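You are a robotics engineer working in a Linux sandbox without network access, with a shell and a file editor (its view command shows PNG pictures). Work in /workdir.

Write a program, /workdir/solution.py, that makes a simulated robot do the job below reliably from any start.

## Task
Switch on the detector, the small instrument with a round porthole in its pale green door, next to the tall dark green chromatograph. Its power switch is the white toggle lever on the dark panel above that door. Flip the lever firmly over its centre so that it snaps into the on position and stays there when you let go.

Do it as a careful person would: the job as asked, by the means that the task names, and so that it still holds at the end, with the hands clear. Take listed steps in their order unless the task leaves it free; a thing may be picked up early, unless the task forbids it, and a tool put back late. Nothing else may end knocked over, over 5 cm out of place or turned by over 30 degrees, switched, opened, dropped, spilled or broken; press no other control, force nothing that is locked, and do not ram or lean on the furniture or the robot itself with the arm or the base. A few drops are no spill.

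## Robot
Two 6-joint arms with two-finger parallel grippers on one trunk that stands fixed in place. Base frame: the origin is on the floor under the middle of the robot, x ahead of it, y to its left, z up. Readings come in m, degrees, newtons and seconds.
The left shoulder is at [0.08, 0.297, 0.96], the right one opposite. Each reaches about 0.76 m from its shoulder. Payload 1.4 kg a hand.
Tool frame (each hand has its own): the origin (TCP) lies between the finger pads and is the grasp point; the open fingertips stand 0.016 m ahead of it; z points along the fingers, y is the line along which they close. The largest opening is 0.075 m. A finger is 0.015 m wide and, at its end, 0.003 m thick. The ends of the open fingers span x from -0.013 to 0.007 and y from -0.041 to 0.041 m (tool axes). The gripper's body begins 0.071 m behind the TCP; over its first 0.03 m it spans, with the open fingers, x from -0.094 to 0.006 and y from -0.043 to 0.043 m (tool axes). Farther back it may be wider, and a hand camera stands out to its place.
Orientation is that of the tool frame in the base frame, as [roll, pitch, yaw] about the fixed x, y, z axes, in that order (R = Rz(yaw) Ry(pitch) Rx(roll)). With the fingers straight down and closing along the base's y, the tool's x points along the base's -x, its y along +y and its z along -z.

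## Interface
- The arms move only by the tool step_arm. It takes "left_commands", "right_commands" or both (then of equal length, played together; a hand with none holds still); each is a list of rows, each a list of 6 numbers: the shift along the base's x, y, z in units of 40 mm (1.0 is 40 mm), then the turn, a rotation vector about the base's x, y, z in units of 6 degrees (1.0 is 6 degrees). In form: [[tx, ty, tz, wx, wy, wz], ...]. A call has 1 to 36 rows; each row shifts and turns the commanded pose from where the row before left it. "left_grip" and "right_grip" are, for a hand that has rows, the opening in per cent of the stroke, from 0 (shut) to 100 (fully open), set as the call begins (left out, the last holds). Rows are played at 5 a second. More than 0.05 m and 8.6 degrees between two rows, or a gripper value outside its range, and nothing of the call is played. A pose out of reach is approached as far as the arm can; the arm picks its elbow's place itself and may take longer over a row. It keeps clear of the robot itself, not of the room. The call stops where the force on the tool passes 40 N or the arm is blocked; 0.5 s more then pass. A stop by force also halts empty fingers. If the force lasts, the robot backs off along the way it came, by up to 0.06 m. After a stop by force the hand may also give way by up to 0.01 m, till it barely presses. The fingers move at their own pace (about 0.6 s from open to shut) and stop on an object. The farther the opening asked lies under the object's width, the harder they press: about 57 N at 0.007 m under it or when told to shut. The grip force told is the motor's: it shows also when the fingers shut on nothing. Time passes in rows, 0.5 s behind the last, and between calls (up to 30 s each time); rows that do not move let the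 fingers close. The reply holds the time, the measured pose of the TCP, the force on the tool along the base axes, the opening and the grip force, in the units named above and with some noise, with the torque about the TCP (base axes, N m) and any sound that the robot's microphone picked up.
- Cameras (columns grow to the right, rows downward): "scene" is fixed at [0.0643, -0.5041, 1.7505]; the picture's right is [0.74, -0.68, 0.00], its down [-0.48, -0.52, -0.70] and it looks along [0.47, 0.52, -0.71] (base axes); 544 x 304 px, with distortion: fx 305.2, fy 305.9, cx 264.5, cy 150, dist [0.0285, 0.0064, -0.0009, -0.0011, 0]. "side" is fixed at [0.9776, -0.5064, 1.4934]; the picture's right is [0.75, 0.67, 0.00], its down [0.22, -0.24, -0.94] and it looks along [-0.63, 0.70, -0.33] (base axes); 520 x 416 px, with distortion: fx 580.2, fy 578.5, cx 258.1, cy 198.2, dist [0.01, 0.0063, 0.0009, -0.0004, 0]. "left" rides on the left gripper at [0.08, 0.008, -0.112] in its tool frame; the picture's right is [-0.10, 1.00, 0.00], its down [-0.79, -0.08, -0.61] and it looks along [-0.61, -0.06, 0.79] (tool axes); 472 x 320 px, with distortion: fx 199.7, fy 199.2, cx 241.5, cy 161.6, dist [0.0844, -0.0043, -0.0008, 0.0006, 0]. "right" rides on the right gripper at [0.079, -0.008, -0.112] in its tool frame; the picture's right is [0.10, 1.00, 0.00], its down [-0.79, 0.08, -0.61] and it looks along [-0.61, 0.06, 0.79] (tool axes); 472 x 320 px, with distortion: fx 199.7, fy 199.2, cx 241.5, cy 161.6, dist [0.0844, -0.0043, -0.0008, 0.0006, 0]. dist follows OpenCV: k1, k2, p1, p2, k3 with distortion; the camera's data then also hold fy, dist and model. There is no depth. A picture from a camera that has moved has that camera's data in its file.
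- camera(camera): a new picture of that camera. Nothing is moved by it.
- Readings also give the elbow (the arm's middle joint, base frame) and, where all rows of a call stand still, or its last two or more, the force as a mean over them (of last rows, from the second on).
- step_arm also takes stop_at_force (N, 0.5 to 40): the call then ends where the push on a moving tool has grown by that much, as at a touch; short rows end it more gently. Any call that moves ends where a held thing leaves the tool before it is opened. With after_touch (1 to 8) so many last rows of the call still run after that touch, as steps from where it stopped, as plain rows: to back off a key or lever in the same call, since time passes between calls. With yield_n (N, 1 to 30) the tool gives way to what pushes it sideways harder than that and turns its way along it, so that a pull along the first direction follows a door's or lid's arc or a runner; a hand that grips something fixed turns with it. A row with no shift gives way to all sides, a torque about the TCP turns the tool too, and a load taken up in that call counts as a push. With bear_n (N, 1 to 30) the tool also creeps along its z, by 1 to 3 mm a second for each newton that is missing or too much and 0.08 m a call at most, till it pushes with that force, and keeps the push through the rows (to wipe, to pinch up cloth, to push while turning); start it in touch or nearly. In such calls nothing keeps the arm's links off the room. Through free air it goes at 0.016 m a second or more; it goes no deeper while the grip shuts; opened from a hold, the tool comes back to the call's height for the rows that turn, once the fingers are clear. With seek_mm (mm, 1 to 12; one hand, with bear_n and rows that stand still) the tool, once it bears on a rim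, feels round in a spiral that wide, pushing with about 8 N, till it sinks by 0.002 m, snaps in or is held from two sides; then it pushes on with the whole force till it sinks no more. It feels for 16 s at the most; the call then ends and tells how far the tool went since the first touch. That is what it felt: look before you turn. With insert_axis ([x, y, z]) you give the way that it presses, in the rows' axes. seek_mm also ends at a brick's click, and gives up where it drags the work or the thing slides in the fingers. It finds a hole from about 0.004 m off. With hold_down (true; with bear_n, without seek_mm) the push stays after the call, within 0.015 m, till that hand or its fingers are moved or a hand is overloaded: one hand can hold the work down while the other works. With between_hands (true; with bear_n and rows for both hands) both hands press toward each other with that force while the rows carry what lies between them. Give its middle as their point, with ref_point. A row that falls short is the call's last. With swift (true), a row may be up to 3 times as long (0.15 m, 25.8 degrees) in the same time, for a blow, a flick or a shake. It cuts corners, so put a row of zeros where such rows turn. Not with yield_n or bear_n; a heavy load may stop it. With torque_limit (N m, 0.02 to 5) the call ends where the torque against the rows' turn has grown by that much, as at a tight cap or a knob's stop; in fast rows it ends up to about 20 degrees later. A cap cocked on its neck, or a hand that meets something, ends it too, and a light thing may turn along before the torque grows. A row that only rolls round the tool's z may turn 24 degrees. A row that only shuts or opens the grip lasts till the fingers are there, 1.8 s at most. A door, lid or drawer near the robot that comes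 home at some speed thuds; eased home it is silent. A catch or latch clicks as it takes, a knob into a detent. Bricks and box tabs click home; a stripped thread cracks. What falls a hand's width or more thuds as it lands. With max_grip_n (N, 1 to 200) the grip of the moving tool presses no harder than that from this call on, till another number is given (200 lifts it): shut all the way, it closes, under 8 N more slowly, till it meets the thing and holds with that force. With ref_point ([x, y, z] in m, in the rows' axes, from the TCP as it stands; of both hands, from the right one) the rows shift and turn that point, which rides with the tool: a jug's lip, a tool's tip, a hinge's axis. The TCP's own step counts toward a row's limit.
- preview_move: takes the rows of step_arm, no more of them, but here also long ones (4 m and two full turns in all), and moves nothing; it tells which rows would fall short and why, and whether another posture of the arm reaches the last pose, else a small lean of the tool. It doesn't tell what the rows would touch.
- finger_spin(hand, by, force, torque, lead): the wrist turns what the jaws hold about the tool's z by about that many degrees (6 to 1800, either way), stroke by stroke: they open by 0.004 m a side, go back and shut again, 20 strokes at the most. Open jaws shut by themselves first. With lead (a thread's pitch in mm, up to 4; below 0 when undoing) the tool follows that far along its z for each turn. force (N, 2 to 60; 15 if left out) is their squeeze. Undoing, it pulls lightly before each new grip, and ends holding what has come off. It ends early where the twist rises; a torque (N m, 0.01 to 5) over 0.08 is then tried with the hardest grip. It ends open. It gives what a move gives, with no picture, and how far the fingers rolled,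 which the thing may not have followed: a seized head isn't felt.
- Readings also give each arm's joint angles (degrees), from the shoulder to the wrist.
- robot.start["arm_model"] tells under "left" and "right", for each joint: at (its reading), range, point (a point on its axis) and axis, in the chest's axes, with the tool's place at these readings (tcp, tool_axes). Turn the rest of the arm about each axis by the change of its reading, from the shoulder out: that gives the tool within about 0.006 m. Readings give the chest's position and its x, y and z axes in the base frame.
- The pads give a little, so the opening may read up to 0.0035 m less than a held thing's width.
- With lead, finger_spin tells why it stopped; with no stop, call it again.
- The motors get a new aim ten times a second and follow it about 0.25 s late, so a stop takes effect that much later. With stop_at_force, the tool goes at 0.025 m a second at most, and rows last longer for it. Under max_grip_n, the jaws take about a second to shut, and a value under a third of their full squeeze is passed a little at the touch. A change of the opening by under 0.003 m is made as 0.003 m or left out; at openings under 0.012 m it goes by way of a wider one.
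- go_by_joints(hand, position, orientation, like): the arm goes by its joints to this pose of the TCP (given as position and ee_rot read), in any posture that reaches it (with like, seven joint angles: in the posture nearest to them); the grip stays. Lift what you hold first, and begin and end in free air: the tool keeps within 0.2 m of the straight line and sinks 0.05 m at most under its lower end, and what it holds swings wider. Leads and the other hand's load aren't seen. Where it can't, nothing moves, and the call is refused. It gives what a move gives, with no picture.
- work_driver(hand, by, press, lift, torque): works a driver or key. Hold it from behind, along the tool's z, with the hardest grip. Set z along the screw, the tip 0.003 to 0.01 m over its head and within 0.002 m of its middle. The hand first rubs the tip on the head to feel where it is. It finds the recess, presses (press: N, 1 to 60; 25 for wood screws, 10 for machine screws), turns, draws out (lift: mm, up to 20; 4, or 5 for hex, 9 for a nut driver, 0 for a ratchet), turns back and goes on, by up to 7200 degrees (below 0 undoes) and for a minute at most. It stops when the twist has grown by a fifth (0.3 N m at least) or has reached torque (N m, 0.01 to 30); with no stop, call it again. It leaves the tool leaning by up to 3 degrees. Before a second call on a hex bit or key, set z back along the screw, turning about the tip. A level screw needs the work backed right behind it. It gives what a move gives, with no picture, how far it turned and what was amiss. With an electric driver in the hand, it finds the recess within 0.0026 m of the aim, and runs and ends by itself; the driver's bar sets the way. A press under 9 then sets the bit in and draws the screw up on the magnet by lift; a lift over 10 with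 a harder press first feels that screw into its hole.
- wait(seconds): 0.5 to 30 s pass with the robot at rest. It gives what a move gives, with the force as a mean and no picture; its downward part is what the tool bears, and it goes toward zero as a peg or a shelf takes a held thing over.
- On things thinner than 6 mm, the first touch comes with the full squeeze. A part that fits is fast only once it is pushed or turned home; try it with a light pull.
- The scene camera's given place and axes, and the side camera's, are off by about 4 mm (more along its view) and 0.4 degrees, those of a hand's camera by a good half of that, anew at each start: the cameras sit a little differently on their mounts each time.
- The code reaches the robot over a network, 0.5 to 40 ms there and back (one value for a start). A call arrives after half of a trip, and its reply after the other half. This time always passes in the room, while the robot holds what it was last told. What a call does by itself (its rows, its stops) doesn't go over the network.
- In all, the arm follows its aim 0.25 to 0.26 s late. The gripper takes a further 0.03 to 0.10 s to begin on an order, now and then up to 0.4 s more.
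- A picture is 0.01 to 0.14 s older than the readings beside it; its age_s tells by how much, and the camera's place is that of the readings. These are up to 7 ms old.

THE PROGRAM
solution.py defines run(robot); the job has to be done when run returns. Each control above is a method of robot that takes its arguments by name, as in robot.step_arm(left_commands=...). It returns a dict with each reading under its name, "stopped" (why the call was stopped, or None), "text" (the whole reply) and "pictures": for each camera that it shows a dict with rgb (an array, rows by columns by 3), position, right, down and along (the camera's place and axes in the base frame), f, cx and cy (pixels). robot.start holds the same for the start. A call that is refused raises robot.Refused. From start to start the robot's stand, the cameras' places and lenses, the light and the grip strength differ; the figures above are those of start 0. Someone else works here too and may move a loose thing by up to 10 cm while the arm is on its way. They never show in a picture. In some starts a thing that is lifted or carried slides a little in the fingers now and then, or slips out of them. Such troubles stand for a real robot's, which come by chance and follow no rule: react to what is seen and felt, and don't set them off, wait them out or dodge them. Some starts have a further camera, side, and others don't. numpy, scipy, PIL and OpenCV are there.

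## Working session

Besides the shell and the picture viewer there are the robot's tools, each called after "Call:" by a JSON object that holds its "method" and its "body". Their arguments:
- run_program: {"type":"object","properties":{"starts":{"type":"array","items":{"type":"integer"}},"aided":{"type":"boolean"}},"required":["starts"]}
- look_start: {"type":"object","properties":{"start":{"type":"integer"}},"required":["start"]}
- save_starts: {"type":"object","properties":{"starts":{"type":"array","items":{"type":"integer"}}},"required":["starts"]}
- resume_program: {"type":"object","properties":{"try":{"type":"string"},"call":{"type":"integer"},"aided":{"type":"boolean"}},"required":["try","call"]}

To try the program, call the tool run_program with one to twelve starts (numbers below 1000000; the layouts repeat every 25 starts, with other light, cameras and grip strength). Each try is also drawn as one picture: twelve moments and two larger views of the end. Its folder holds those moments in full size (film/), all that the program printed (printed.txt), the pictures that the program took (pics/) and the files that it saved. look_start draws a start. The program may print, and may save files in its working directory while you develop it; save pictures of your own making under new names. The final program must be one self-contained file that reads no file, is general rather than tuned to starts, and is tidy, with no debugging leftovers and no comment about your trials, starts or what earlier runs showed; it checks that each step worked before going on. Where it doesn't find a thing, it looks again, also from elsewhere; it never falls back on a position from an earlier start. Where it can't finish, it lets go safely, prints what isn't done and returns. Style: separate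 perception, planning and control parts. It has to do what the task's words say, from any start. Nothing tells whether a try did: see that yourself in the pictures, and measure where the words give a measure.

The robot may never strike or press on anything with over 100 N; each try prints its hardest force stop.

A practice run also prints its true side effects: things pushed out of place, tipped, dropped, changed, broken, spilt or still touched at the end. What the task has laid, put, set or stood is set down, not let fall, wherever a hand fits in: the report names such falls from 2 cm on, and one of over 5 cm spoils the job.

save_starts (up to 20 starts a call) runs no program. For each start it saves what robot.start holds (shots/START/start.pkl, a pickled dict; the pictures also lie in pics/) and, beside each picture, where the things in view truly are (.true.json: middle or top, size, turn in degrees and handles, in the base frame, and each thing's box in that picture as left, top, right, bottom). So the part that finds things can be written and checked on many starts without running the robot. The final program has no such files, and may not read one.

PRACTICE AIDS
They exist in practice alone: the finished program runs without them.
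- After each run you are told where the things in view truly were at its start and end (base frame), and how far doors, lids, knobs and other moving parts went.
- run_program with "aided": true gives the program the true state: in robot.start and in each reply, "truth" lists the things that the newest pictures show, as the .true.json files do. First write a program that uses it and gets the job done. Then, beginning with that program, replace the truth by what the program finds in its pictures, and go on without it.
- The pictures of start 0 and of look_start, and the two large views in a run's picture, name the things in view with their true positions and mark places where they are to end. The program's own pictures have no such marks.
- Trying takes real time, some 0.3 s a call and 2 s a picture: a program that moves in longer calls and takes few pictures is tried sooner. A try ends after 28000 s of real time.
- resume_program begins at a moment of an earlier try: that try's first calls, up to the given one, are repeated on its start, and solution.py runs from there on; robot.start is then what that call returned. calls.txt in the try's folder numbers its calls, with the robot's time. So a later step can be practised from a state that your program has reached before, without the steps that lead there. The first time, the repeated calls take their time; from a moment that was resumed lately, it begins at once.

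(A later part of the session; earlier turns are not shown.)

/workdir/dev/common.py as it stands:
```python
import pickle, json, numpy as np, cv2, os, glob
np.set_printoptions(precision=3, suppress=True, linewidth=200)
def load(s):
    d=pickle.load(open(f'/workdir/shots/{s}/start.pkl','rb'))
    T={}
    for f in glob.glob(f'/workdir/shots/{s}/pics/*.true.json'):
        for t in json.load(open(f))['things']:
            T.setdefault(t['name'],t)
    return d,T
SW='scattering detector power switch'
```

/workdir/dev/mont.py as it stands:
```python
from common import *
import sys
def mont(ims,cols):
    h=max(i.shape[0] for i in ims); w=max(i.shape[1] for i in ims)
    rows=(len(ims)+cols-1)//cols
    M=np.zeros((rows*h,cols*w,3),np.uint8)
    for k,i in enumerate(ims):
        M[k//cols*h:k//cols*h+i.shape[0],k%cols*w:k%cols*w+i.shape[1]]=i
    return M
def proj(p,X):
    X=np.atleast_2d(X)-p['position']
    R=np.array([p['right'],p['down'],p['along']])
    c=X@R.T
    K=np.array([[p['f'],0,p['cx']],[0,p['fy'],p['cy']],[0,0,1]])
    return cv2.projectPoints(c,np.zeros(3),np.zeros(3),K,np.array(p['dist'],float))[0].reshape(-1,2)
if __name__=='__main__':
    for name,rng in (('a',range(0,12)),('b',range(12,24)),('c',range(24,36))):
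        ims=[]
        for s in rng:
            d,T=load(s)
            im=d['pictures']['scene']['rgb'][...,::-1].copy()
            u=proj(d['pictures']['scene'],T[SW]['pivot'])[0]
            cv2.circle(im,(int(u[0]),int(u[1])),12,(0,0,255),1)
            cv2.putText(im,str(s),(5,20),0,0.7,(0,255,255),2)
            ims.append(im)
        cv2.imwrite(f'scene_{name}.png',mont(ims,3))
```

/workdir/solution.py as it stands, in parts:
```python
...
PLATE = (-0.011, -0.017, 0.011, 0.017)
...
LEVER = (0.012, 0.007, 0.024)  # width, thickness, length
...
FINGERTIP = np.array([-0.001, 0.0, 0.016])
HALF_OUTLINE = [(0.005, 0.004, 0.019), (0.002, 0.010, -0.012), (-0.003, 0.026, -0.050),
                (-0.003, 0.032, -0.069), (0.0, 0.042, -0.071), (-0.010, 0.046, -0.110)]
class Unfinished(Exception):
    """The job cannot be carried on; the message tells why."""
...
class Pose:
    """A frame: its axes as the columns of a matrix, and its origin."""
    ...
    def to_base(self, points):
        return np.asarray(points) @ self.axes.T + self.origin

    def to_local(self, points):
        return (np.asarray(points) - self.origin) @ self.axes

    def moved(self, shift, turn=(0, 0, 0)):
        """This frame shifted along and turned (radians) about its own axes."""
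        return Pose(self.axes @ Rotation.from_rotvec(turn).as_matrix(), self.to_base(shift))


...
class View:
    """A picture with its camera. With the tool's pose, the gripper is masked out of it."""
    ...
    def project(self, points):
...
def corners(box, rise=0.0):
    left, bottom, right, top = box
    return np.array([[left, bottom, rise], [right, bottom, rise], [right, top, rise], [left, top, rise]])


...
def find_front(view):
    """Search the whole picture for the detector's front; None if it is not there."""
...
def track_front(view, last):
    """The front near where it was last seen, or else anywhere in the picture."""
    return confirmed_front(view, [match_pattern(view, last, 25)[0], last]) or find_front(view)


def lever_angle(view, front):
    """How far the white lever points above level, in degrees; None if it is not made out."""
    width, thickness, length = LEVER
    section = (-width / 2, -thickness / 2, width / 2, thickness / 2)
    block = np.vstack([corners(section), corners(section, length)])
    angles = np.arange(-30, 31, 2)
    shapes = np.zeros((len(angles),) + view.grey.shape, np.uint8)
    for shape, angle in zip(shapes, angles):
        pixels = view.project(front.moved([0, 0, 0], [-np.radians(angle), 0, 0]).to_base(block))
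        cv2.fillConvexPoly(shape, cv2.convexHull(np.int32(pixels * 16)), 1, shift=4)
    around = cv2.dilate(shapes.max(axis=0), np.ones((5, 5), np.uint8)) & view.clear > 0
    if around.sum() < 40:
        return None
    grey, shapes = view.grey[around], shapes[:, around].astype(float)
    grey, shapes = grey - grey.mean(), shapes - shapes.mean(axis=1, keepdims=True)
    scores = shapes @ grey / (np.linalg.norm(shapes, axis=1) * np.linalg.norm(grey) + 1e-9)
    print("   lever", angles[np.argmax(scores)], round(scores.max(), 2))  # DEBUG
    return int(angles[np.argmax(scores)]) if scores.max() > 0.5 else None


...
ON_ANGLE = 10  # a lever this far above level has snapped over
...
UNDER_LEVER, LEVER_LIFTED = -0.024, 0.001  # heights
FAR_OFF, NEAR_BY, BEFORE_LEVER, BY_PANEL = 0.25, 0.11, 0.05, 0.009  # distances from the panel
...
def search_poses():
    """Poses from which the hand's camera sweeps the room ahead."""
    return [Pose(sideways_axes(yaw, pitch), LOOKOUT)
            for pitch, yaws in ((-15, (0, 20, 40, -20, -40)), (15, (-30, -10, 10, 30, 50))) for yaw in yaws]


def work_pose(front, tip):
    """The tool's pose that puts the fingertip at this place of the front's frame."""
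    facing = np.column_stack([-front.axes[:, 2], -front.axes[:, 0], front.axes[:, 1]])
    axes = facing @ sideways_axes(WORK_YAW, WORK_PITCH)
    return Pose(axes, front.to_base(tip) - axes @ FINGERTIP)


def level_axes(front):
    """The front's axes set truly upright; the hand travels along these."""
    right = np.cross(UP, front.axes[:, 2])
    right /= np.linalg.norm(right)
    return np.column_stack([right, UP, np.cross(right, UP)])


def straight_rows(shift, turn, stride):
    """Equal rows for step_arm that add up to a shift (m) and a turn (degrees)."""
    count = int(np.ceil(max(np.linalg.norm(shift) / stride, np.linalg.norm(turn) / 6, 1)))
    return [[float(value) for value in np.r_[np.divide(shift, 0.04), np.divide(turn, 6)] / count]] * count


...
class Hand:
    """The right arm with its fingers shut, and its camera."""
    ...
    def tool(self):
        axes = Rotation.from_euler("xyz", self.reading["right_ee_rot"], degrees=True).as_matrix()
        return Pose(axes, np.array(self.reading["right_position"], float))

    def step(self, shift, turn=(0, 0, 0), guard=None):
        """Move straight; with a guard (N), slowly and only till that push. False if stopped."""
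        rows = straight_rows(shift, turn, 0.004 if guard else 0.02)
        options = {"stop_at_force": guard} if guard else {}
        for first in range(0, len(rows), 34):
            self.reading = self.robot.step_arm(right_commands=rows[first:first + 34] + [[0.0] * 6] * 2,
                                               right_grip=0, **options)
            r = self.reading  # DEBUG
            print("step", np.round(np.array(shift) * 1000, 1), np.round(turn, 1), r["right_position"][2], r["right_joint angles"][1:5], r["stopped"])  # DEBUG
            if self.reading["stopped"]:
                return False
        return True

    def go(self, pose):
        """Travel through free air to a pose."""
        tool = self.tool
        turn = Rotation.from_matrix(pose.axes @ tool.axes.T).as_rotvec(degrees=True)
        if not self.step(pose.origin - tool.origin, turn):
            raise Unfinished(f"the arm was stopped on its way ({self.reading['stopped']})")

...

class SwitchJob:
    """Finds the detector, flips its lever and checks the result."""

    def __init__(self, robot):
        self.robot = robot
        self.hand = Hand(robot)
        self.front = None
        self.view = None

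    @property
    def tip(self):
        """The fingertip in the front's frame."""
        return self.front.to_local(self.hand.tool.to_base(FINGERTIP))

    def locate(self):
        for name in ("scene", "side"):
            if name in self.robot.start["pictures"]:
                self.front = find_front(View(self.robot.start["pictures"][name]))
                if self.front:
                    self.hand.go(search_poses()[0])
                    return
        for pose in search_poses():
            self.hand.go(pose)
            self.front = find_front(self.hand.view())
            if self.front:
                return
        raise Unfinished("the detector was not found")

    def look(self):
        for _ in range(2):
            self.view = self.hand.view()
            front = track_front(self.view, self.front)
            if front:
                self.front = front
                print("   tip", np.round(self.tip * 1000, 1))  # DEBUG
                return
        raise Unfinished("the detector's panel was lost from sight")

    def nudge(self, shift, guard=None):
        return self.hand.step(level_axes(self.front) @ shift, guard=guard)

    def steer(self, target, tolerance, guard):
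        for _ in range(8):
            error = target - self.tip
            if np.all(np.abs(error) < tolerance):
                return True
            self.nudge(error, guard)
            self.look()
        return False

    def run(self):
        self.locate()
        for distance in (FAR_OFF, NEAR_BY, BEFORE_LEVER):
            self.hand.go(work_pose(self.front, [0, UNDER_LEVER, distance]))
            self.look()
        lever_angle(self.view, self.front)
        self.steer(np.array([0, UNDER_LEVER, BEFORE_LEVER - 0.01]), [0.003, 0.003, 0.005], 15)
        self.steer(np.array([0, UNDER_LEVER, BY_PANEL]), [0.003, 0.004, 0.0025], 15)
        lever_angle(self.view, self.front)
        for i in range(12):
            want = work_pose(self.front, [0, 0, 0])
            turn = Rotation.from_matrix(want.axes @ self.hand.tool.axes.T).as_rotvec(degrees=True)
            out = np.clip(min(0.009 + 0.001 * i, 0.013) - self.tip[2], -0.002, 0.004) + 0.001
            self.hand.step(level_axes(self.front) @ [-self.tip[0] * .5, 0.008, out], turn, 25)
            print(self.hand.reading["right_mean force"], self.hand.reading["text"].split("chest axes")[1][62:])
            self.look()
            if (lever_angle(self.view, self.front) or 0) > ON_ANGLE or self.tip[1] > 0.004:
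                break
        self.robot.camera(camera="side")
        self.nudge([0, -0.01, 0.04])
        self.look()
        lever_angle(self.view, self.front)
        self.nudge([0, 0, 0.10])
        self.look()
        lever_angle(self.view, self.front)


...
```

Call:
{"method": "run_program", "body": {"starts": [0], "aided": true}}

```text
start 0: the program ran to its end; ended at 30 s after 28 calls; force stops 0; side effects: none; picture: runs/005_start0/film.png
truly, at the start (base frame, m): scattering detector power switch middle [0.691, 0.026, 1.181], turned to -0.0 degrees (shut 0.0, open 36.0); pump door middle [0.337, 0.387, 1.008], turned to 0.0 degrees (shut 0.0, open 110.0); autosampler door middle [0.353, 0.368, 1.256], turned to 0.0 degrees (shut 0.0, open 110.0); chromatograph power switch middle [0.248, 0.469, 0.885], turned to 36.0 degrees (shut 0.0, open 36.0); column oven door middle [0.53, 0.194, 1.225], turned to 0.0 degrees (shut 0.0, open 95.0); chromatograph drain hose middle [0.426, 0.175, 0.636]; detector drain hose middle [0.546, 0.127, 0.706]
truly, at the end (base frame, m): scattering detector power switch middle [0.691, 0.026, 1.189], turned to 36.0 degrees (shut 0.0, open 36.0); pump door middle [0.337, 0.387, 1.008], turned to 0.0 degrees (shut 0.0, open 110.0); scattering detector heat key middle [0.782, -0.052, 1.18], slid to -0.0 (shut 0.0, open 0.002); scattering detector gas key middle [0.818, -0.087, 1.18], slid to -0.0 (shut 0.0, open 0.002); autosampler door middle [0.353, 0.368, 1.256], turned to 0.0 degrees (shut 0.0, open 110.0); scattering detector zero key middle [0.853, -0.123, 1.18], slid to -0.0 (shut 0.0, open 0.002); column oven door middle [0.53, 0.194, 1.225], turned to 0.0 degrees (shut 0.0, open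 95.0); scattering detector door middle [0.784, -0.036, 0.985], turned to 0.0 degrees (shut 0.0, open 100.0); chromatograph drain hose middle [0.426, 0.175, 0.636]; detector drain hose middle [0.546, 0.127, 0.706]
truly, parts that move: scattering detector power switch turns from 0 (shut) to 36 (open) degrees: -0 at the start, -0 to 36 on the way, 36 at the end; pump door turns from 0 (shut) to 110 (open) degrees: 0 at the start, 0 to 0 on the way, 0 at the end; autosampler door turns from 0 (shut) to 110 (open) degrees: 0 at the start, 0 to 0 on the way, 0 at the end; chromatograph power switch turns from 0 (shut) to 36 (open) degrees: 36 at the start, 36 to 36 on the way, 36 at the end; column oven door turns from 0 (shut) to 95 (open) degrees: 0 at the start, 0 to 0 on the way, 0 at the end; scattering detector heat key slides from 0 (shut) to 2 (open) mm: -0 at the start, -0 to -0 on the way, -0 at the end; scattering detector gas key slides from 0 (shut) to 2 (open) mm: -0 at the start, -0 to -0 on the way, -0 at the end; scattering detector zero key slides from 0 (shut) to 2 (open) mm: -0 at the start, -0 to -0 on the way, -0 at the end
step [ 46.5  -2.8 215.5] [-57.5 -59.3  75.7] 1.0972 [-26.3, 0.0, 138.1, -6.2] None
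step [ 71.6 142.6  60.6] [  6.2 -19.1  38.3] 1.1561 [-6.6, 0.0, 129.8, -37.5] None
   tip [ -2.  -15.  268.6]
step [111.6 111.7 -16.2] [0.3 2.8 0.4] 1.1471 [23.7, 0.0, 95.8, -33.0] None
   tip [ -4.5 -24.5 110.5]
step [45.2 40.3 -2. ] [-0.7  1.1 -0.3] 1.1475 [36.4, 0.0, 75.0, -23.7] None
   tip [  0.8 -25.   50.2]
   lever -14 0.82
step [6.6 7.9 1. ] [0 0 0] 1.148 [38.7, 0.0, 71.1, -22.1] None
   tip [  0.4 -24.9  40.8]
step [21.8 23.1  0.9] [0 0 0] 1.1495 [47.2, 0.0, 56.1, -15.6] None
   tip [ -1.5 -23.9   8.4]
   lever -14 0.79
step [-0.6 -1.7  8. ] [-0.1 -0.4  0.1] 1.1561 [47.4, 0.0, 54.2, -14.0] None
[-3.37, -1.8, -0.48] 
   tip [ -1.8 -17.2   7.8]
   lever -14 0.79
step [-1.6 -2.9  8. ] [-0.1 -0.4 -0.1] 1.154 [47.4, 0.0, 54.2, -13.1] None
[-4.29, -2.36, -2.62] 
   tip [ -1.6 -20.3   7.8]
   lever -14 0.8
step [-2.3 -3.5  8. ] [ 0.5 -0.9 -0. ] 1.1553 [47.1, 0.0, 54.7, -13.7] None
[3.94, 2.4, -0.04] 
   tip [ -1.8 -19.1   8.5]
   lever -14 0.79
step [-2.5 -3.9  8. ] [ 0.5 -0.7  0.1] 1.1585 [46.4, 0.0, 55.4, -14.0] None
[5.01, 3.2, -0.4] 
   tip [ -2.5 -16.   10.3]
   lever -12 0.77
step [-1.7 -3.5  8. ] [ 0.3 -0.5  0. ] 1.1636 [45.6, 0.0, 55.6, -13.4] None
[6.98, 4.41, -0.3] 
   tip [ -2.6 -10.7  12.9]
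   lever -2 0.81
step [ 0.2 -1.7  8. ] [ 0.4 -0.5 -0.1] 1.1705 [45.1, 0.0, 55.5, -13.5] None
[-1.69, 0.32, -3.57] lick
   tip [-1.6 -3.8 15.5]
   lever 20 0.68
step [-27.9 -28.6 -10. ] [0 0 0] 1.1716 [34.5, 0.0, 74.3, -22.7] None
   tip [ 1.9 -0.9 57.3]
   lever 20 0.67
step [-69.7 -71.7   0. ] [0 0 0] 1.178 [13.6, 0.0, 103.0, -31.2] None
   tip [  4.1   6.4 158.1]
   lever 22 0.7
```

```bash
cd /workdir/dev; cat > replay.py <<'E'
from common import *
import sys; sys.path.insert(0,'/workdir')
import solution as S
from solution import *
from mont import mont
U=np.array([1,-1,0])/2**.5; V=np.array([0,0,1.]); N=np.cross(U,V)
def pic(f):
    p=json.load(open(f[:-4]+'.json')); p['rgb']=cv2.imread(f)[...,::-1].copy(); return p
d0,_=load(0)
_t=Pose(Rotation.from_euler('xyz',d0['right_ee_rot'],degrees=True).as_matrix(),np.array(d0['right_position'])); _c=View(d0['pictures']['right']).pose
def tool_of(p):
    c=View(p).pose; return Pose(c.axes@_c.axes.T@_t.axes,c.to_base(_c.to_local(_t.origin)))
def track_run(run):
    front=Pose(np.c_[U,V,N],np.array([0.664,0.07,1.185])); out=[]
    for f in sorted(glob.glob(f'{run}/pics/*_right.png'))[1:]:
        p=pic(f); tool=tool_of(p); v=View(p,tool); g=track_front(v,front)
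        if g: front=g
        out.append((p,tool,v,g))
    return out
if __name__=='__main__':
    ims=[]
    for p,tool,v,front in track_run(sys.argv[1])[2:]:
        if front is None: continue
        a=lever_angle(v,front)
        c=np.int32(v.project(front.origin)); k=6; x0,y0=c[0]-35,max(c[1]-25,0)
        im=cv2.resize(p['rgb'][y0:y0+70,x0:x0+75,::-1],None,fx=k,fy=k,interpolation=cv2.INTER_CUBIC)
        w,t,l=LEVER; sec=(-w/2,-t/2,w/2,t/2); B=np.vstack([corners(sec),corners(sec,l)])
        px=lambda X:np.int32((v.project(X)-[x0,y0]+.5)*k)
        ang=18 if a and a>5 else -18
        cv2.polylines(im,[cv2.convexHull(px(front.moved([0,0,0],[-np.radians(ang),0,0]).to_base(B)))],True,(0,0,255))
        cv2.polylines(im,[px(front.to_base(corners(PLATE)))],True,(255,0,0))
        cv2.polylines(im,[px(tool.to_base(HALF_OUTLINE[::-1]+[(x,-y,z) for x,y,z in HALF_OUTLINE]))],False,(0,255,0))
        cv2.circle(im,tuple(px(tool.to_base(FINGERTIP))),3,(0,255,255),-1)
        cv2.putText(im,str(a),(5,20),0,.7,(0,255,255),2)
        ims.append(im)
    cv2.imwrite('t.png',mont(ims[-8:],4))
E
python3 replay.py ../runs/005_start0 >/dev/null
```

```text
(no output)
```

View /workdir/dev/t.png

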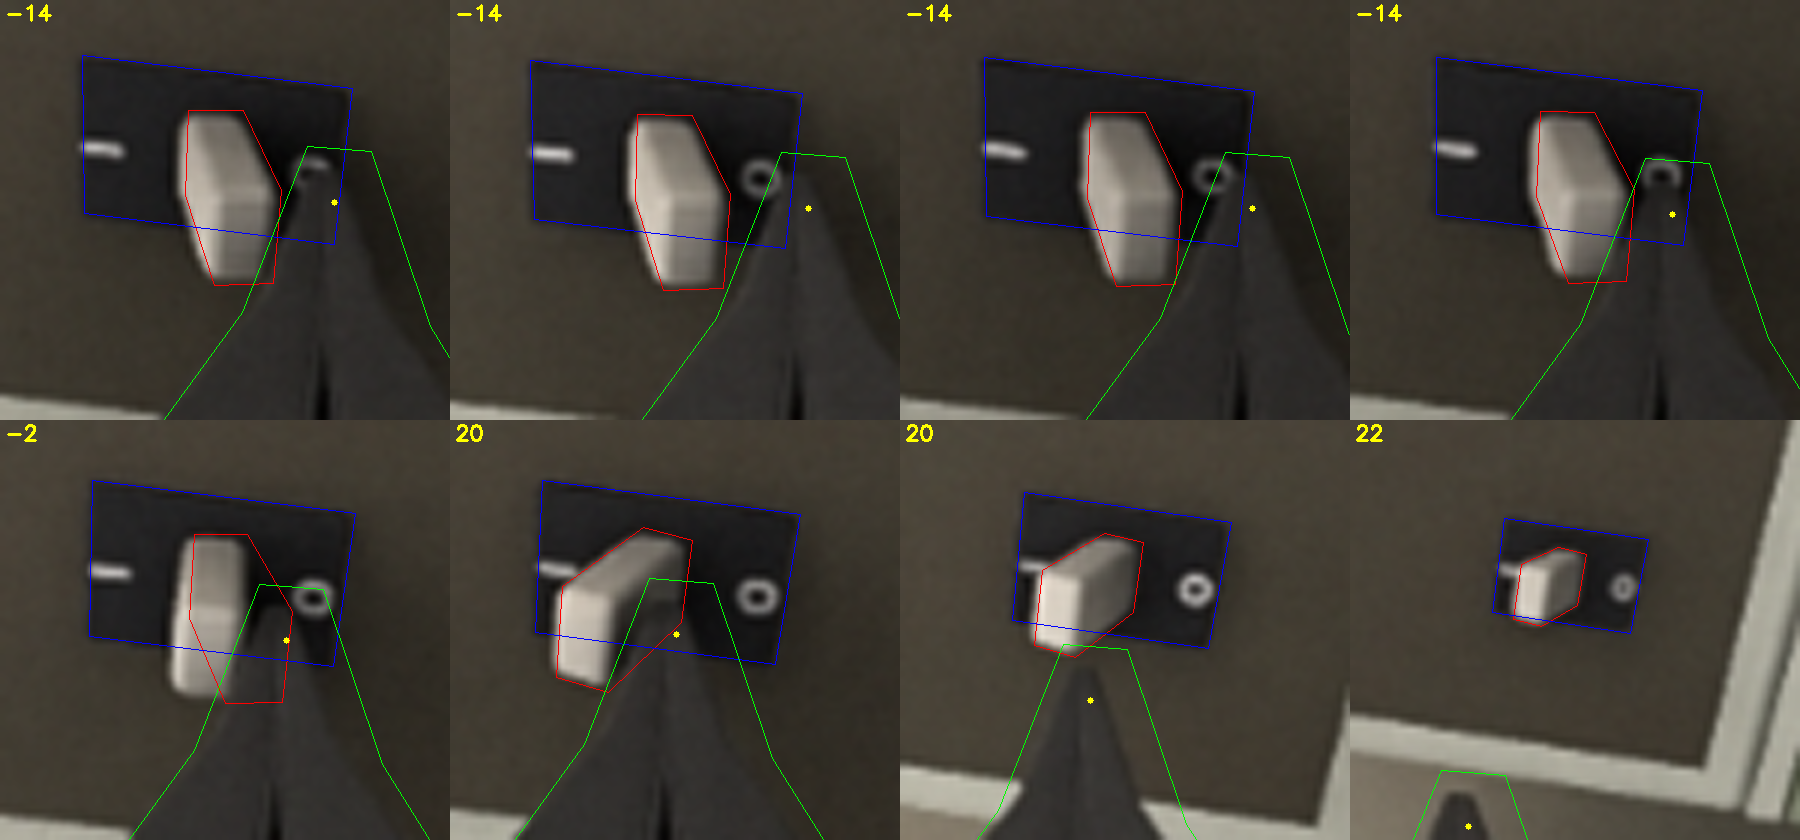

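```bash
cd /workdir/dev; cat > mount.py <<'E'
from common import *
G=lambda s:cv2.GaussianBlur(np.log(cv2.cvtColor(load(s)[0]['pictures']['right']['rgb'],cv2.COLOR_RGB2GRAY).astype(np.float32)+10),(0,0),1.0)
ref=G(0); out=[]
# patches: right fingertip, and two patches on the body
P={'tipR':(292,150,12),'bodyL':(150,287,20),'bodyR':(295,292,20),'cornerR':(300,255,14)}
for s in range(40):
    g=G(s); row=[]
    for k,(x,y,r) in P.items():
        t=ref[y-r:y+r+1,x-r:x+r+1]; m=16
        gp=cv2.copyMakeBorder(g,0,40,0,0,cv2.BORDER_REPLICATE)
        c=cv2.matchTemplate(gp[y-r-m:y+r+m+1,x-r-m:x+r+m+1],t,cv2.TM_CCOEFF_NORMED)
        c=cv2.resize(c,None,fx=8,fy=8,interpolation=cv2.INTER_CUBIC); _,mx,_,l=cv2.minMaxLoc(c)
        row+=[(l[0]+.5)/8-.5-m,(l[1]+.5)/8-.5-m]
    out.append(row)
out=np.array(out)
print('tip px std',out[:,:2].std(0),'range',out[:,:2].min(0),out[:,:2].max(0))
sc=(out[:,4]-out[:,2])/145
print('scale',np.sort(sc-sc.mean()).round(3),'-> mm at 0.085 m',sc.std()*85)
print(out.std(0))
E
python3 mount.py
```

```text
tip px std [2.45  2.287] range [-0.562 -8.438] [9.562 1.438]
scale [-0.105 -0.103 -0.078 -0.075 -0.068 -0.067 -0.059 -0.055 -0.054 -0.054 -0.035 -0.033 -0.031 -0.02  -0.014 -0.008 -0.     0.001  0.002  0.002  0.005  0.008  0.013  0.02   0.02   0.022  0.028  0.03
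  0.035  0.035  0.036  0.041  0.042  0.049  0.053  0.061  0.076  0.082  0.094  0.107] -> mm at 0.085 m 4.476606094462793
[2.45  2.287 6.437 7.604 5.386 7.82  2.677 5.781]
```

```bash
cd /workdir; python3 - <<'E'
s=open('solution.py').read()
a=s.index("class SwitchJob:")
s=s[:a]+'''class SwitchJob:
    """Finds the detector, flips its lever and checks the result."""

    def __init__(self, robot):
        self.robot = robot
        self.hand = Hand(robot)
        self.front = None
        self.view = None

    @property
    def tip(self):
        """The fingertip in the front's frame."""
        return self.front.to_local(self.hand.tool.to_base(FINGERTIP))

    def search_views(self):
        for pose in search_poses():
            self.hand.go(pose)
            yield self.hand.view()
            for name in ("scene", "side"):
                if name in self.robot.start["pictures"]:
                    yield View(self.robot.camera(camera=name)["pictures"][name])

    def locate(self):
        for view in self.search_views():
            self.front = find_front(view)
            print("search", self.front is not None)  # DEBUG
            if self.front:
                return
        raise Unfinished("the detector was not found")

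    def look(self):
        for _ in range(2):
            self.view = self.hand.view()
            front = track_front(self.view, self.front)
            if front:
                self.front = front
                print("   tip", np.round(self.tip * 1000, 1), lever_angle(self.view, front))  # DEBUG
                return
        raise Unfinished("the detector's panel was lost from sight")

    def lever_is_on(self):
        angle = lever_angle(self.view, self.front)
        return angle is not None and angle > ON_ANGLE

    def nudge(self, shift, guard=None):
        hold = turn_between(self.hand.tool, work_pose(self.front, self.tip))
        return self.hand.step(level_axes(self.front) @ shift, hold, guard)

    def steer(self, target, tolerance):
        for _ in range(6):
            self.nudge(target - self.tip, 15)
            self.look()
            if np.all(np.abs(target - self.tip) < tolerance):
                return
        raise Unfinished("the fingertip could not be brought under the lever")

    def lift(self):
        for _ in range(6):
            shift = np.array([0, 0.004, 0.014]) - self.tip
            shift[1] = np.clip(shift[1], 0.008, 0.022)
            self.nudge(shift, 25)
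            self.look()
            if self.lever_is_on() or self.tip[1] > 0.004:
                return

    def run(self):
        self.locate()
        for distance in (FAR_OFF, NEAR_BY, BEFORE_LEVER):
            self.hand.go(work_pose(self.front, [0, UNDER_LEVER, distance]))
            self.look()
        self.steer(np.array([0, UNDER_LEVER, 0.038]), [0.003, 0.003, 0.005])
        self.steer(np.array([0, UNDER_LEVER, 0.008]), [0.003, 0.005, 0.0025])
        self.lift()
        self.nudge([0, 0, 0.05])
        self.look()
        self.hand.go(work_pose(self.front, [0, UNDER_LEVER, NEAR_BY]))
        self.look()


def run(robot):
    SwitchJob(robot).run()
'''
s=s.replace('''        tool = self.tool
        turn = Rotation.from_matrix(pose.axes @ tool.axes.T).as_rotvec(degrees=True)
        if not self.step(pose.origin - tool.origin, turn):''','''        if not self.step(pose.origin - self.tool.origin, turn_between(self.tool, pose)):''')
s=s.replace('''def straight_rows(''','''def turn_between(start, end):
    """The rotation vector, in degrees about the base's axes, from one pose to another."""
    return Rotation.from_matrix(end.axes @ start.axes.T).as_rotvec(degrees=True)


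def straight_rows(''')
s=s.replace('''    print("   lever", angles[np.argmax(scores)], round(scores.max(), 2))  # DEBUG\n''','')
s=s.replace('''print("step", np.round(np.array(shift) * 1000, 1), np.round(turn, 1), r["right_position"][2], r["right_joint angles"][1:5], r["stopped"])''','''print("step", np.round(np.array(shift) * 1000), "elbow", r["right_joint angles"][3], r.get("right_mean force"), r["stopped"], "click" in r["text"], end="")''')
open('solution.py','w').write(s)
E
cat > dev/summ.py <<'E'
import sys,glob
for r in sys.argv[1:]:
    print('==',r); L=open(r+'/printed.txt').read().splitlines()
    print('\n'.join(l[:170] for l in L))
E
```

```text
(no output)
```

Call:
{"method": "run_program", "body": {"starts": [1,2,3,4,5,6], "aided": true}}

```text
start 1: the program ran to its end; ended at 27 s after 23 calls; force stops 0; side effects: none; picture: runs/006_start1/film.png
truly, at the start (base frame, m): scattering detector power switch middle [0.62, 0.097, 1.181], turned to -0.0 degrees (shut 0.0, open 36.0); pump door middle [0.266, 0.458, 1.008], turned to 0.0 degrees (shut 0.0, open 110.0); column oven door middle [0.459, 0.264, 1.225], turned to 0.0 degrees (shut 0.0, open 95.0); autosampler door middle [0.283, 0.439, 1.256], turned to 0.0 degrees (shut 0.0, open 110.0); chromatograph power switch middle [0.177, 0.539, 0.885], turned to 36.0 degrees (shut 0.0, open 36.0); detector drain hose middle [0.476, 0.197, 0.706]; chromatograph drain hose middle [0.356, 0.246, 0.636]; instrument bench fourth drawer middle [0.558, 0.356, 0.692], slid to 0.0 (shut 0.0, open 0.38)
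truly, at the end (base frame, m): scattering detector power switch middle [0.62, 0.097, 1.189], turned to 36.0 degrees (shut 0.0, open 36.0); scattering detector heat key middle [0.712, 0.019, 1.18], slid to -0.0 (shut 0.0, open 0.002); scattering detector gas key middle [0.747, -0.017, 1.18], slid to -0.0 (shut 0.0, open 0.002); pump door middle [0.266, 0.458, 1.008], turned to 0.0 degrees (shut 0.0, open 110.0); column oven door middle [0.459, 0.264, 1.225], turned to 0.0 degrees (shut 0.0, open 95.0); scattering detector door middle [0.713, 0.035, 0.985], turned to 0.0 degrees (shut 0.0, open 100.0); scattering detector zero key middle [0.782, -0.052, 1.18], slid to -0.0 (shut 0.0, open 0.002); autosampler door middle [0.283, 0.439, 1.256], turned to 0.0 degrees (shut 0.0, open 110.0); chromatograph power switch middle [0.177, 0.539, 0.885], turned to 36.0 degrees (shut 0.0, open 36.0); detector drain hose middle [0.476, 0.197, 0.706]; chromatograph drain hose middle [0.356, 0.246, 0.636]; instrument bench fourth drawer middle [0.558, 0.356, 0.692], slid to 0.0 (shut 0.0, open 0.38)
truly, parts that move: scattering detector power switch turns from 0 (shut) to 36 (open) degrees: -0 at the start, -0 to 36 on the way, 36 at the end; pump door turns from 0 (shut) to 110 (open) degrees: 0 at the start, 0 to 0 on the way, 0 at the end; column oven door turns from 0 (shut) to 95 (open) degrees: 0 at the start, 0 to 0 on the way, 0 at the end; autosampler door turns from 0 (shut) to 110 (open) degrees: 0 at the start, 0 to 0 on the way, 0 at the end; chromatograph power switch turns from 0 (shut) to 36 (open) degrees: 36 at the start, 36 to 36 on the way, 36 at the end; instrument bench fourth drawer slides from 0 (shut) to 380 (open) mm: 0 at the start, 0 to 0 on the way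, 0 at the end; scattering detector gas key slides from 0 (shut) to 2 (open) mm: -0 at the start, -0 to -0 on the way, -0 at the end; scattering detector heat key slides from 0 (shut) to 2 (open) mm: -0 at the start, -0 to -0 on the way, -0 at the end
step [ 45.   0. 216.] elbow 137.6 [1.5, 1.36, 1.15] None Falsesearch False
search True
step [ -2. 220.  66.] elbow 135.7 [-2.32, -2.66, -1.64] None False   tip [ -8.5 -13.6 258.5] -16
step [111.  98. -16.] elbow 104.3 [-4.34, -3.58, -1.41] None False   tip [  1.1 -23.  111. ] -14
step [43. 43. -3.] elbow 85.4 [-4.83, -4.53, -1.47] None False   tip [  1.  -24.8  50.1] -14
step [8. 9. 1.] elbow 81.1 [-5.14, -4.44, -1.23] None False   tip [  1.5 -23.3  38.1] -14
step [21. 22. -1.] elbow 68.5 [-6.62, -5.72, -1.98] None False   tip [  0.6 -23.6   6.6] -14
step [-6. -5. 22.] elbow 67.8 [0.06, -0.36, -3.09] None False   tip [ -0.3 -22.2   7.8] -14
step [-4. -5. 22.] elbow 67.3 [1.68, 1.08, -2.9] None False   tip [ -0.9 -13.2  11.7] -12
step [-1. -2. 17.] elbow 66.5 [0.18, 0.75, -3.51] None True   tip [-1.1 -0.3 14.2] 18
step [-36. -35.   0.] elbow 84.5 [5.2, 5.08, 1.8] None False   tip [-5.8 27.8 66.6] 20
step [-29. -34. -50.] elbow 104.0 [4.7, 3.85, 0.29] None False   tip [ -1.6 -22.6 111.7] 18

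start 2: the program ran to its end; ended at 24 s after 22 calls; force stops 0; side effects: none; picture: runs/006_start2/film.png
truly, at the start (base frame, m): scattering detector power switch middle [0.656, 0.062, 1.181], turned to -0.0 degrees (shut 0.0, open 36.0); pump door middle [0.301, 0.422, 1.008], turned to 0.0 degrees (shut 0.0, open 110.0); autosampler door middle [0.318, 0.404, 1.256], turned to 0.0 degrees (shut 0.0, open 110.0); column oven door middle [0.495, 0.229, 1.225], turned to 0.0 degrees (shut 0.0, open 95.0); detector drain hose middle [0.511, 0.162, 0.706]; chromatograph drain hose middle [0.391, 0.211, 0.636]
truly, at the end (base frame, m): scattering detector power switch middle [0.656, 0.062, 1.189], turned to 36.0 degrees (shut 0.0, open 36.0); scattering detector heat key middle [0.747, -0.017, 1.18], slid to -0.0 (shut 0.0, open 0.002); pump door middle [0.301, 0.422, 1.008], turned to 0.0 degrees (shut 0.0, open 110.0); scattering detector gas key middle [0.782, -0.052, 1.18], slid to -0.0 (shut 0.0, open 0.002); scattering detector door middle [0.748, -0.001, 0.985], turned to 0.0 degrees (shut 0.0, open 100.0); scattering detector zero key middle [0.818, -0.087, 1.18], slid to -0.0 (shut 0.0, open 0.002); column oven door middle [0.495, 0.229, 1.225], turned to 0.0 degrees (shut 0.0, open 95.0); autosampler door middle [0.318, 0.404, 1.256], turned to 0.0 degrees (shut 0.0, open 110.0); detector drain hose middle [0.511, 0.162, 0.706]; chromatograph drain hose middle [0.391, 0.211, 0.636]
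truly, parts that move: scattering detector power switch turns from 0 (shut) to 36 (open) degrees: -0 at the start, -0 to 36 on the way, 36 at the end; pump door turns from 0 (shut) to 110 (open) degrees: 0 at the start, 0 to 0 on the way, 0 at the end; autosampler door turns from 0 (shut) to 110 (open) degrees: 0 at the start, 0 to 0 on the way, 0 at the end; column oven door turns from 0 (shut) to 95 (open) degrees: 0 at the start, 0 to 0 on the way, 0 at the end; scattering detector heat key slides from 0 (shut) to 2 (open) mm: -0 at the start, -0 to -0 on the way, -0 at the end; scattering detector gas key slides from 0 (shut) to 2 (open) mm: -0 at the start, -0 to -0 on the way, -0 at the end; scattering detector zero key slides from 0 (shut) to 2 (open) mm: -0 at the start, -0 to -0 on the way, -0 at the end; scattering detector door turns from 0 (shut) to 100 (open) degrees: 0 at the start, 0 to 0 on the way, 0 at the end
step [ 43.   3. 216.] elbow 137.2 [1.11, 1.09, 1.11] None Falsesearch False
search False
search True
step [ 39. 178.  65.] elbow 132.5 [-4.37, -2.5, -1.87] None False   tip [  1.1 -17.7 256.5] -16
step [102. 105.  -9.] elbow 101.9 [-4.29, -3.81, -1.3] None False   tip [ -3.9 -20.1 109.3] -14
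step [44. 39. -4.] elbow 83.7 [-6.1, -4.47, -1.4] None False   tip [  2.5 -24.7  51.2] -14
step [ 7. 11.  1.] elbow 78.9 [-6.66, -4.83, -1.34] None False   tip [ -0. -24.  37.] -14
step [20. 21.  0.] elbow 66.7 [-7.04, -4.95, -1.49] None False   tip [ -0.2 -22.    7.3] -14
step [-5. -5. 22.] elbow 65.1 [0.48, 0.0, -2.74] None False   tip [  0.1 -23.2   6.6] -14
step [-5. -5. 22.] elbow 64.5 [2.11, 1.81, -2.02] None True   tip [-1.3 -6.5 12.5] 20
step [-35. -35.   0.] elbow 83.4 [6.06, 4.53, 1.78] None False   tip [-5.4 12.4 62.7] 20
step [-30. -37. -36.] elbow 101.9 [4.66, 3.12, 0.59] None False   tip [  1.5 -22.9 110.9] 20

start 3: the program ran to its end; ended at 26 s after 22 calls; force stops 0; side effects: none; picture: runs/006_start3/film.png
truly, at the start (base frame, m): scattering detector power switch middle [0.691, 0.026, 1.181], turned to -0.0 degrees (shut 0.0, open 36.0); pump door middle [0.337, 0.387, 1.008], turned to 0.0 degrees (shut 0.0, open 110.0); autosampler door middle [0.353, 0.368, 1.256], turned to 0.0 degrees (shut 0.0, open 110.0); chromatograph power switch middle [0.248, 0.469, 0.885], turned to 36.0 degrees (shut 0.0, open 36.0); column oven door middle [0.53, 0.194, 1.225], turned to 0.0 degrees (shut 0.0, open 95.0); chromatograph drain hose middle [0.426, 0.175, 0.636]; detector drain hose middle [0.546, 0.127, 0.706]
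truly, at the end (base frame, m): scattering detector power switch middle [0.691, 0.026, 1.189], turned to 36.0 degrees (shut 0.0, open 36.0); pump door middle [0.337, 0.387, 1.008], turned to 0.0 degrees (shut 0.0, open 110.0); scattering detector heat key middle [0.782, -0.052, 1.18], slid to -0.0 (shut 0.0, open 0.002); scattering detector gas key middle [0.818, -0.087, 1.18], slid to -0.0 (shut 0.0, open 0.002); scattering detector door middle [0.784, -0.036, 0.985], turned to 0.0 degrees (shut 0.0, open 100.0); scattering detector zero key middle [0.853, -0.123, 1.18], slid to -0.0 (shut 0.0, open 0.002); autosampler door middle [0.353, 0.368, 1.256], turned to 0.0 degrees (shut 0.0, open 110.0); column oven door middle [0.53, 0.194, 1.225], turned to 0.0 degrees (shut 0.0, open 95.0); chromatograph power switch middle [0.248, 0.469, 0.885], turned to 36.0 degrees (shut 0.0, open 36.0); chromatograph drain hose middle [0.426, 0.175, 0.636]; detector drain hose middle [0.546, 0.127, 0.706]
truly, parts that move: scattering detector power switch turns from 0 (shut) to 36 (open) degrees: -0 at the start, -0 to 36 on the way, 36 at the end; pump door turns from 0 (shut) to 110 (open) degrees: 0 at the start, 0 to 0 on the way, 0 at the end; autosampler door turns from 0 (shut) to 110 (open) degrees: 0 at the start, 0 to 0 on the way, 0 at the end; chromatograph power switch turns from 0 (shut) to 36 (open) degrees: 36 at the start, 36 to 36 on the way, 36 at the end; column oven door turns from 0 (shut) to 95 (open) degrees: 0 at the start, 0 to 0 on the way, 0 at the end; scattering detector heat key slides from 0 (shut) to 2 (open) mm: -0 at the start, -0 to -0 on the way, -0 at the end; scattering detector gas key slides from 0 (shut) to 2 (open) mm: -0 at the start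, -0 to -0 on the way, -0 at the end; scattering detector door turns from 0 (shut) to 100 (open) degrees: 0 at the start, 0 to 0 on the way, 0 at the end
step [ 43.  -1. 216.] elbow 136.9 [3.21, 1.64, 2.32] None Falsesearch True
step [ 72. 137.  69.] elbow 129.8 [-3.88, -1.17, -1.59] None False   tip [  8.3 -19.8 256.4] -14
step [ 98. 109.  -1.] elbow 97.4 [-4.43, -2.49, -1.05] None False   tip [ -0.4 -12.8 109.7] -14
step [ 42.  43. -10.] elbow 80.3 [-7.19, -4.01, -2.03] None False   tip [ -1.6 -23.8  49.3] -14
step [ 9.  7. -0.] elbow 76.1 [-6.69, -3.94, -1.97] None False   tip [ -0.5 -22.3  38.4] -14
step [22. 21. -2.] elbow 63.3 [-10.31, -6.29, -2.61] None False   tip [  0.9 -24.8   7.9] -14
step [-5. -4. 22.] elbow 61.4 [-0.04, -0.17, -3.57] None False   tip [  1.3 -26.9   7.2] -14
step [-6. -4. 22.] elbow 61.2 [7.84, 4.21, -0.12] None False   tip [  0.3 -12.9  11.1] -4
step [-2. -2. 17.] elbow 60.5 [-3.91, -2.09, -3.91] None True   tip [-0.3 -3.9 13.6] 20
step [-35. -35.   0.] elbow 79.0 [5.74, 3.08, 2.01] None False   tip [-4.5 26.7 65.2] 20
step [-30. -32. -51.] elbow 98.9 [6.41, 3.25, 0.33] None False   tip [ -3.  -25.2 107.7] 20

start 4: the program ran to its end; ended at 27 s after 24 calls; force stops 0; side effects: none; picture: runs/006_start4/film.png
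truly, at the start (base frame, m): scattering detector power switch middle [0.62, 0.097, 1.181], turned to -0.0 degrees (shut 0.0, open 36.0); chromatograph drain hose middle [0.356, 0.246, 0.636]; detector drain hose middle [0.476, 0.197, 0.706]; pump door middle [0.266, 0.458, 1.008], turned to 0.0 degrees (shut 0.0, open 110.0); instrument bench fourth drawer middle [0.558, 0.356, 0.692], slid to 0.0 (shut 0.0, open 0.38); column oven door middle [0.459, 0.264, 1.225], turned to 0.0 degrees (shut 0.0, open 95.0); autosampler door middle [0.283, 0.439, 1.256], turned to 0.0 degrees (shut 0.0, open 110.0)
truly, at the end (base frame, m): scattering detector power switch middle [0.62, 0.097, 1.189], turned to 36.0 degrees (shut 0.0, open 36.0); scattering detector heat key middle [0.712, 0.019, 1.18], slid to -0.0 (shut 0.0, open 0.002); scattering detector gas key middle [0.747, -0.017, 1.18], slid to -0.0 (shut 0.0, open 0.002); chromatograph drain hose middle [0.356, 0.246, 0.636]; scattering detector door middle [0.713, 0.035, 0.985], turned to 0.0 degrees (shut 0.0, open 100.0); detector drain hose middle [0.476, 0.197, 0.706]; scattering detector zero key middle [0.782, -0.052, 1.18], slid to -0.0 (shut 0.0, open 0.002); pump door middle [0.266, 0.458, 1.008], turned to 0.0 degrees (shut 0.0, open 110.0); column oven door middle [0.459, 0.264, 1.225], turned to 0.0 degrees (shut 0.0, open 95.0); instrument bench fourth drawer middle [0.558, 0.356, 0.692], slid to 0.0 (shut 0.0, open 0.38); autosampler door middle [0.283, 0.439, 1.256], turned to 0.0 degrees (shut 0.0, open 110.0)
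truly, parts that move: scattering detector power switch turns from 0 (shut) to 36 (open) degrees: -0 at the start, -0 to 36 on the way, 36 at the end; pump door turns from 0 (shut) to 110 (open) degrees: 0 at the start, 0 to 0 on the way, 0 at the end; instrument bench fourth drawer slides from 0 (shut) to 380 (open) mm: 0 at the start, 0 to 0 on the way, 0 at the end; column oven door turns from 0 (shut) to 95 (open) degrees: 0 at the start, 0 to 0 on the way, 0 at the end; autosampler door turns from 0 (shut) to 110 (open) degrees: 0 at the start, 0 to 0 on the way, 0 at the end; scattering detector gas key slides from 0 (shut) to 2 (open) mm: -0 at the start, -0 to -0 on the way, -0 at the end; scattering detector heat key slides from 0 (shut) to 2 (open) mm: -0 at the start, -0 to -0 on the way, -0 at the end; scattering detector zero key slides from 0 (shut) to 2 (open) mm: -0 at the start, -0 to -0 on the way, -0 at the end
step [ 41.  -1. 215.] elbow 137.6 [2.39, 1.22, 0.84] None Falsesearch False
search False
search True
step [  0. 212.  63.] elbow 136.6 [-3.15, -2.34, -2.02] None False   tip [ 13.  -42.3 249.6] -12
step [ 88. 108.  25.] elbow 105.4 [-4.05, -4.27, -2.07] None False   tip [ -4.6  -8.9 109.8] -14
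step [ 46.  40. -11.] elbow 88.0 [-4.82, -4.74, -0.81] None False   tip [  1.2 -17.6  46.9] -14
step [ 5.  7. -6.] elbow 86.6 [-5.39, -4.62, -1.09] None False   tip [ -0.4 -26.7  39.2] -14
step [22. 22.  3.] elbow 74.9 [-6.61, -5.74, -1.44] None False   tip [ -1.1 -19.8   8. ] -14
step [-3. -5. 22.] elbow 72.8 [-0.29, -0.26, -2.93] None False   tip [ -1.1 -21.6   6.5] -14
step [-4. -6. 22.] elbow 72.1 [1.02, 0.91, -2.16] None False   tip [ -1.  -10.6  11. ] -8
step [-1. -3. 15.] elbow 71.8 [-2.77, -2.17, -5.07] None True   tip [-1.3 -0.5 13. ] 18
step [-35. -35.   0.] elbow 88.2 [4.98, 4.78, 1.86] None False   tip [-1.  25.9 64.9] 20
step [-29. -30. -52.] elbow 107.6 [3.93, 4.16, 0.35] None False   tip [  0.9 -27.9 108.6] 22

start 5: the program ran to its end; ended at 26 s after 22 calls; force stops 0; side effects: none; picture: runs/006_start5/film.png
truly, at the start (base frame, m): scattering detector power switch middle [0.656, 0.062, 1.181], turned to -0.0 degrees (shut 0.0, open 36.0); pump door middle [0.301, 0.422, 1.008], turned to 0.0 degrees (shut 0.0, open 110.0); autosampler door middle [0.318, 0.404, 1.256], turned to 0.0 degrees (shut 0.0, open 110.0); column oven door middle [0.495, 0.229, 1.225], turned to 0.0 degrees (shut 0.0, open 95.0); chromatograph power switch middle [0.213, 0.504, 0.885], turned to 36.0 degrees (shut 0.0, open 36.0); detector drain hose middle [0.511, 0.162, 0.706]; chromatograph drain hose middle [0.391, 0.211, 0.636]
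truly, at the end (base frame, m): scattering detector power switch middle [0.656, 0.062, 1.189], turned to 36.0 degrees (shut 0.0, open 36.0); scattering detector heat key middle [0.747, -0.017, 1.18], slid to -0.0 (shut 0.0, open 0.002); pump door middle [0.301, 0.422, 1.008], turned to 0.0 degrees (shut 0.0, open 110.0); scattering detector gas key middle [0.782, -0.052, 1.18], slid to -0.0 (shut 0.0, open 0.002); scattering detector door middle [0.748, -0.001, 0.985], turned to 0.0 degrees (shut 0.0, open 100.0); scattering detector zero key middle [0.818, -0.087, 1.18], slid to -0.0 (shut 0.0, open 0.002); autosampler door middle [0.318, 0.404, 1.256], turned to 0.0 degrees (shut 0.0, open 110.0); column oven door middle [0.495, 0.229, 1.225], turned to 0.0 degrees (shut 0.0, open 95.0); chromatograph power switch middle [0.213, 0.504, 0.885], turned to 36.0 degrees (shut 0.0, open 36.0); detector drain hose middle [0.511, 0.162, 0.706]; chromatograph drain hose middle [0.391, 0.211, 0.636]
truly, parts that move: scattering detector power switch turns from 0 (shut) to 36 (open) degrees: -0 at the start, -0 to 36 on the way, 36 at the end; pump door turns from 0 (shut) to 110 (open) degrees: 0 at the start, 0 to 0 on the way, 0 at the end; autosampler door turns from 0 (shut) to 110 (open) degrees: 0 at the start, 0 to 0 on the way, 0 at the end; column oven door turns from 0 (shut) to 95 (open) degrees: 0 at the start, 0 to 0 on the way, 0 at the end; chromatograph power switch turns from 0 (shut) to 36 (open) degrees: 36 at the start, 36 to 36 on the way, 36 at the end; scattering detector heat key slides from 0 (shut) to 2 (open) mm: -0 at the start, -0 to -0 on the way, -0 at the end; scattering detector gas key slides from 0 (shut) to 2 (open) mm: -0 at the start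, -0 to -0 on the way, -0 at the end; scattering detector zero key slides from 0 (shut) to 2 (open) mm: -0 at the start, -0 to -0 on the way, -0 at the end
step [ 43.   1. 216.] elbow 138.1 [2.3, 2.05, 1.7] None Falsesearch True
step [ 40. 170.  60.] elbow 135.2 [-4.1, -2.52, -1.03] None False   tip [  5.3 -22.3 258.7] -14
step [ 99. 111.  -2.] elbow 102.6 [-5.12, -3.61, -1.25] None False   tip [ -6.8 -16.7 108.6] -14
step [45. 38. -7.] elbow 85.7 [-6.05, -4.38, -1.64] None False   tip [ -0.2 -24.5  51.3] -14
step [9. 9. 0.] elbow 80.8 [-6.29, -4.33, -1.61] None False   tip [ -1.7 -22.9  37.2] -14
step [21. 20. -1.] elbow 68.9 [-7.47, -5.17, -1.75] None False   tip [ -0.9 -22.8   6.8] -14
step [-4. -6. 22.] elbow 68.0 [-1.02, -0.79, -3.21] None False   tip [ -1.3 -23.2   8.3] -14
step [-3. -5. 22.] elbow 66.6 [2.92, 2.36, -2.18] None False   tip [ -1.5 -12.    9.6] -12
step [-2. -4. 16.] elbow 65.5 [2.82, 2.77, -2.29] None True   tip [-1.3  0.2 11.7] 18
step [-35. -36.   0.] elbow 84.1 [6.55, 4.55, 1.46] None False   tip [-1.1 25.5 66.5] 20
step [-31. -31. -49.] elbow 103.0 [5.57, 3.49, 0.57] None False   tip [  0.  -24.5 109.6] 20

start 6: the program ran to its end; ended at 28 s after 24 calls; force stops 0; side effects: none; picture: runs/006_start6/film.png
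truly, at the start (base frame, m): scattering detector power switch middle [0.691, 0.026, 1.181], turned to -0.0 degrees (shut 0.0, open 36.0); pump door middle [0.337, 0.387, 1.008], turned to 0.0 degrees (shut 0.0, open 110.0); autosampler door middle [0.353, 0.368, 1.256], turned to 0.0 degrees (shut 0.0, open 110.0); column oven door middle [0.53, 0.194, 1.225], turned to 0.0 degrees (shut 0.0, open 95.0); chromatograph drain hose middle [0.426, 0.175, 0.636]; detector drain hose middle [0.546, 0.127, 0.706]
truly, at the end (base frame, m): scattering detector power switch middle [0.691, 0.026, 1.189], turned to 36.0 degrees (shut 0.0, open 36.0); pump door middle [0.337, 0.387, 1.008], turned to 0.0 degrees (shut 0.0, open 110.0); scattering detector heat key middle [0.782, -0.052, 1.18], slid to -0.0 (shut 0.0, open 0.002); scattering detector gas key middle [0.818, -0.087, 1.18], slid to -0.0 (shut 0.0, open 0.002); scattering detector door middle [0.784, -0.036, 0.985], turned to 0.0 degrees (shut 0.0, open 100.0); scattering detector zero key middle [0.853, -0.123, 1.18], slid to -0.0 (shut 0.0, open 0.002); autosampler door middle [0.353, 0.368, 1.256], turned to 0.0 degrees (shut 0.0, open 110.0); column oven door middle [0.53, 0.194, 1.225], turned to 0.0 degrees (shut 0.0, open 95.0); chromatograph drain hose middle [0.426, 0.175, 0.636]; detector drain hose middle [0.546, 0.127, 0.706]
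truly, parts that move: scattering detector power switch turns from 0 (shut) to 36 (open) degrees: -0 at the start, -0 to 36 on the way, 36 at the end; pump door turns from 0 (shut) to 110 (open) degrees: 0 at the start, 0 to 0 on the way, 0 at the end; autosampler door turns from 0 (shut) to 110 (open) degrees: 0 at the start, 0 to 0 on the way, 0 at the end; column oven door turns from 0 (shut) to 95 (open) degrees: 0 at the start, 0 to 0 on the way, 0 at the end; scattering detector heat key slides from 0 (shut) to 2 (open) mm: -0 at the start, -0 to -0 on the way, -0 at the end; scattering detector door turns from 0 (shut) to 100 (open) degrees: 0 at the start, 0 to 0 on the way, 0 at the end; scattering detector gas key slides from 0 (shut) to 2 (open) mm: -0 at the start, -0 to -0 on the way, -0 at the end; scattering detector zero key slides from 0 (shut) to 2 (open) mm: -0 at the start, -0 to -0 on the way, -0 at the end
step [ 41.  -3. 215.] elbow 137.9 [2.18, 1.75, 1.87] None Falsesearch True
step [ 55. 155.  79.] elbow 130.1 [-3.6, -1.61, -2.01] None False   tip [ -3.6 -29.8 249.1] -12
step [ 97. 100.  12.] elbow 100.3 [-4.86, -3.27, -1.83] None False   tip [ -3.8 -13.3 109.9] -14
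step [45. 41. -7.] elbow 83.2 [-7.11, -4.43, -1.88] None False   tip [ -3.  -19.1  49. ] -14
step [10.  6. -5.] elbow 79.6 [-6.9, -3.98, -1.34] None False   tip [ -0.1 -21.9  38.1] -14
step [21. 22. -2.] elbow 69.4 [-7.74, -4.85, -1.3] None False   tip [  1.6 -25.9   9.7] -14
step [-4. -2. 22.] elbow 66.2 [-1.77, -1.21, -2.47] None False   tip [  0.6 -20.    7.6] -14
step [-5. -4. 22.] elbow 64.9 [-2.38, -1.19, -4.44] None False   tip [ -0.3 -14.3   9.4] -12
step [-3. -4. 18.] elbow 64.8 [-1.73, -0.55, -3.87] None False   tip [ -0.3 -13.   10. ] -10
step [-3. -3. 17.] elbow 63.9 [-3.41, -1.69, -5.28] None True   tip [-0.7 -2.5 10.7] 18
step [-34. -36.   0.] elbow 81.6 [4.94, 2.41, 2.51] None False   tip [-3.6 49.4 69.1] 18
step [-18. -33. -73.] elbow 100.8 [5.68, 3.23, 0.12] None False   tip [  7.  -31.  106.4] 18
```

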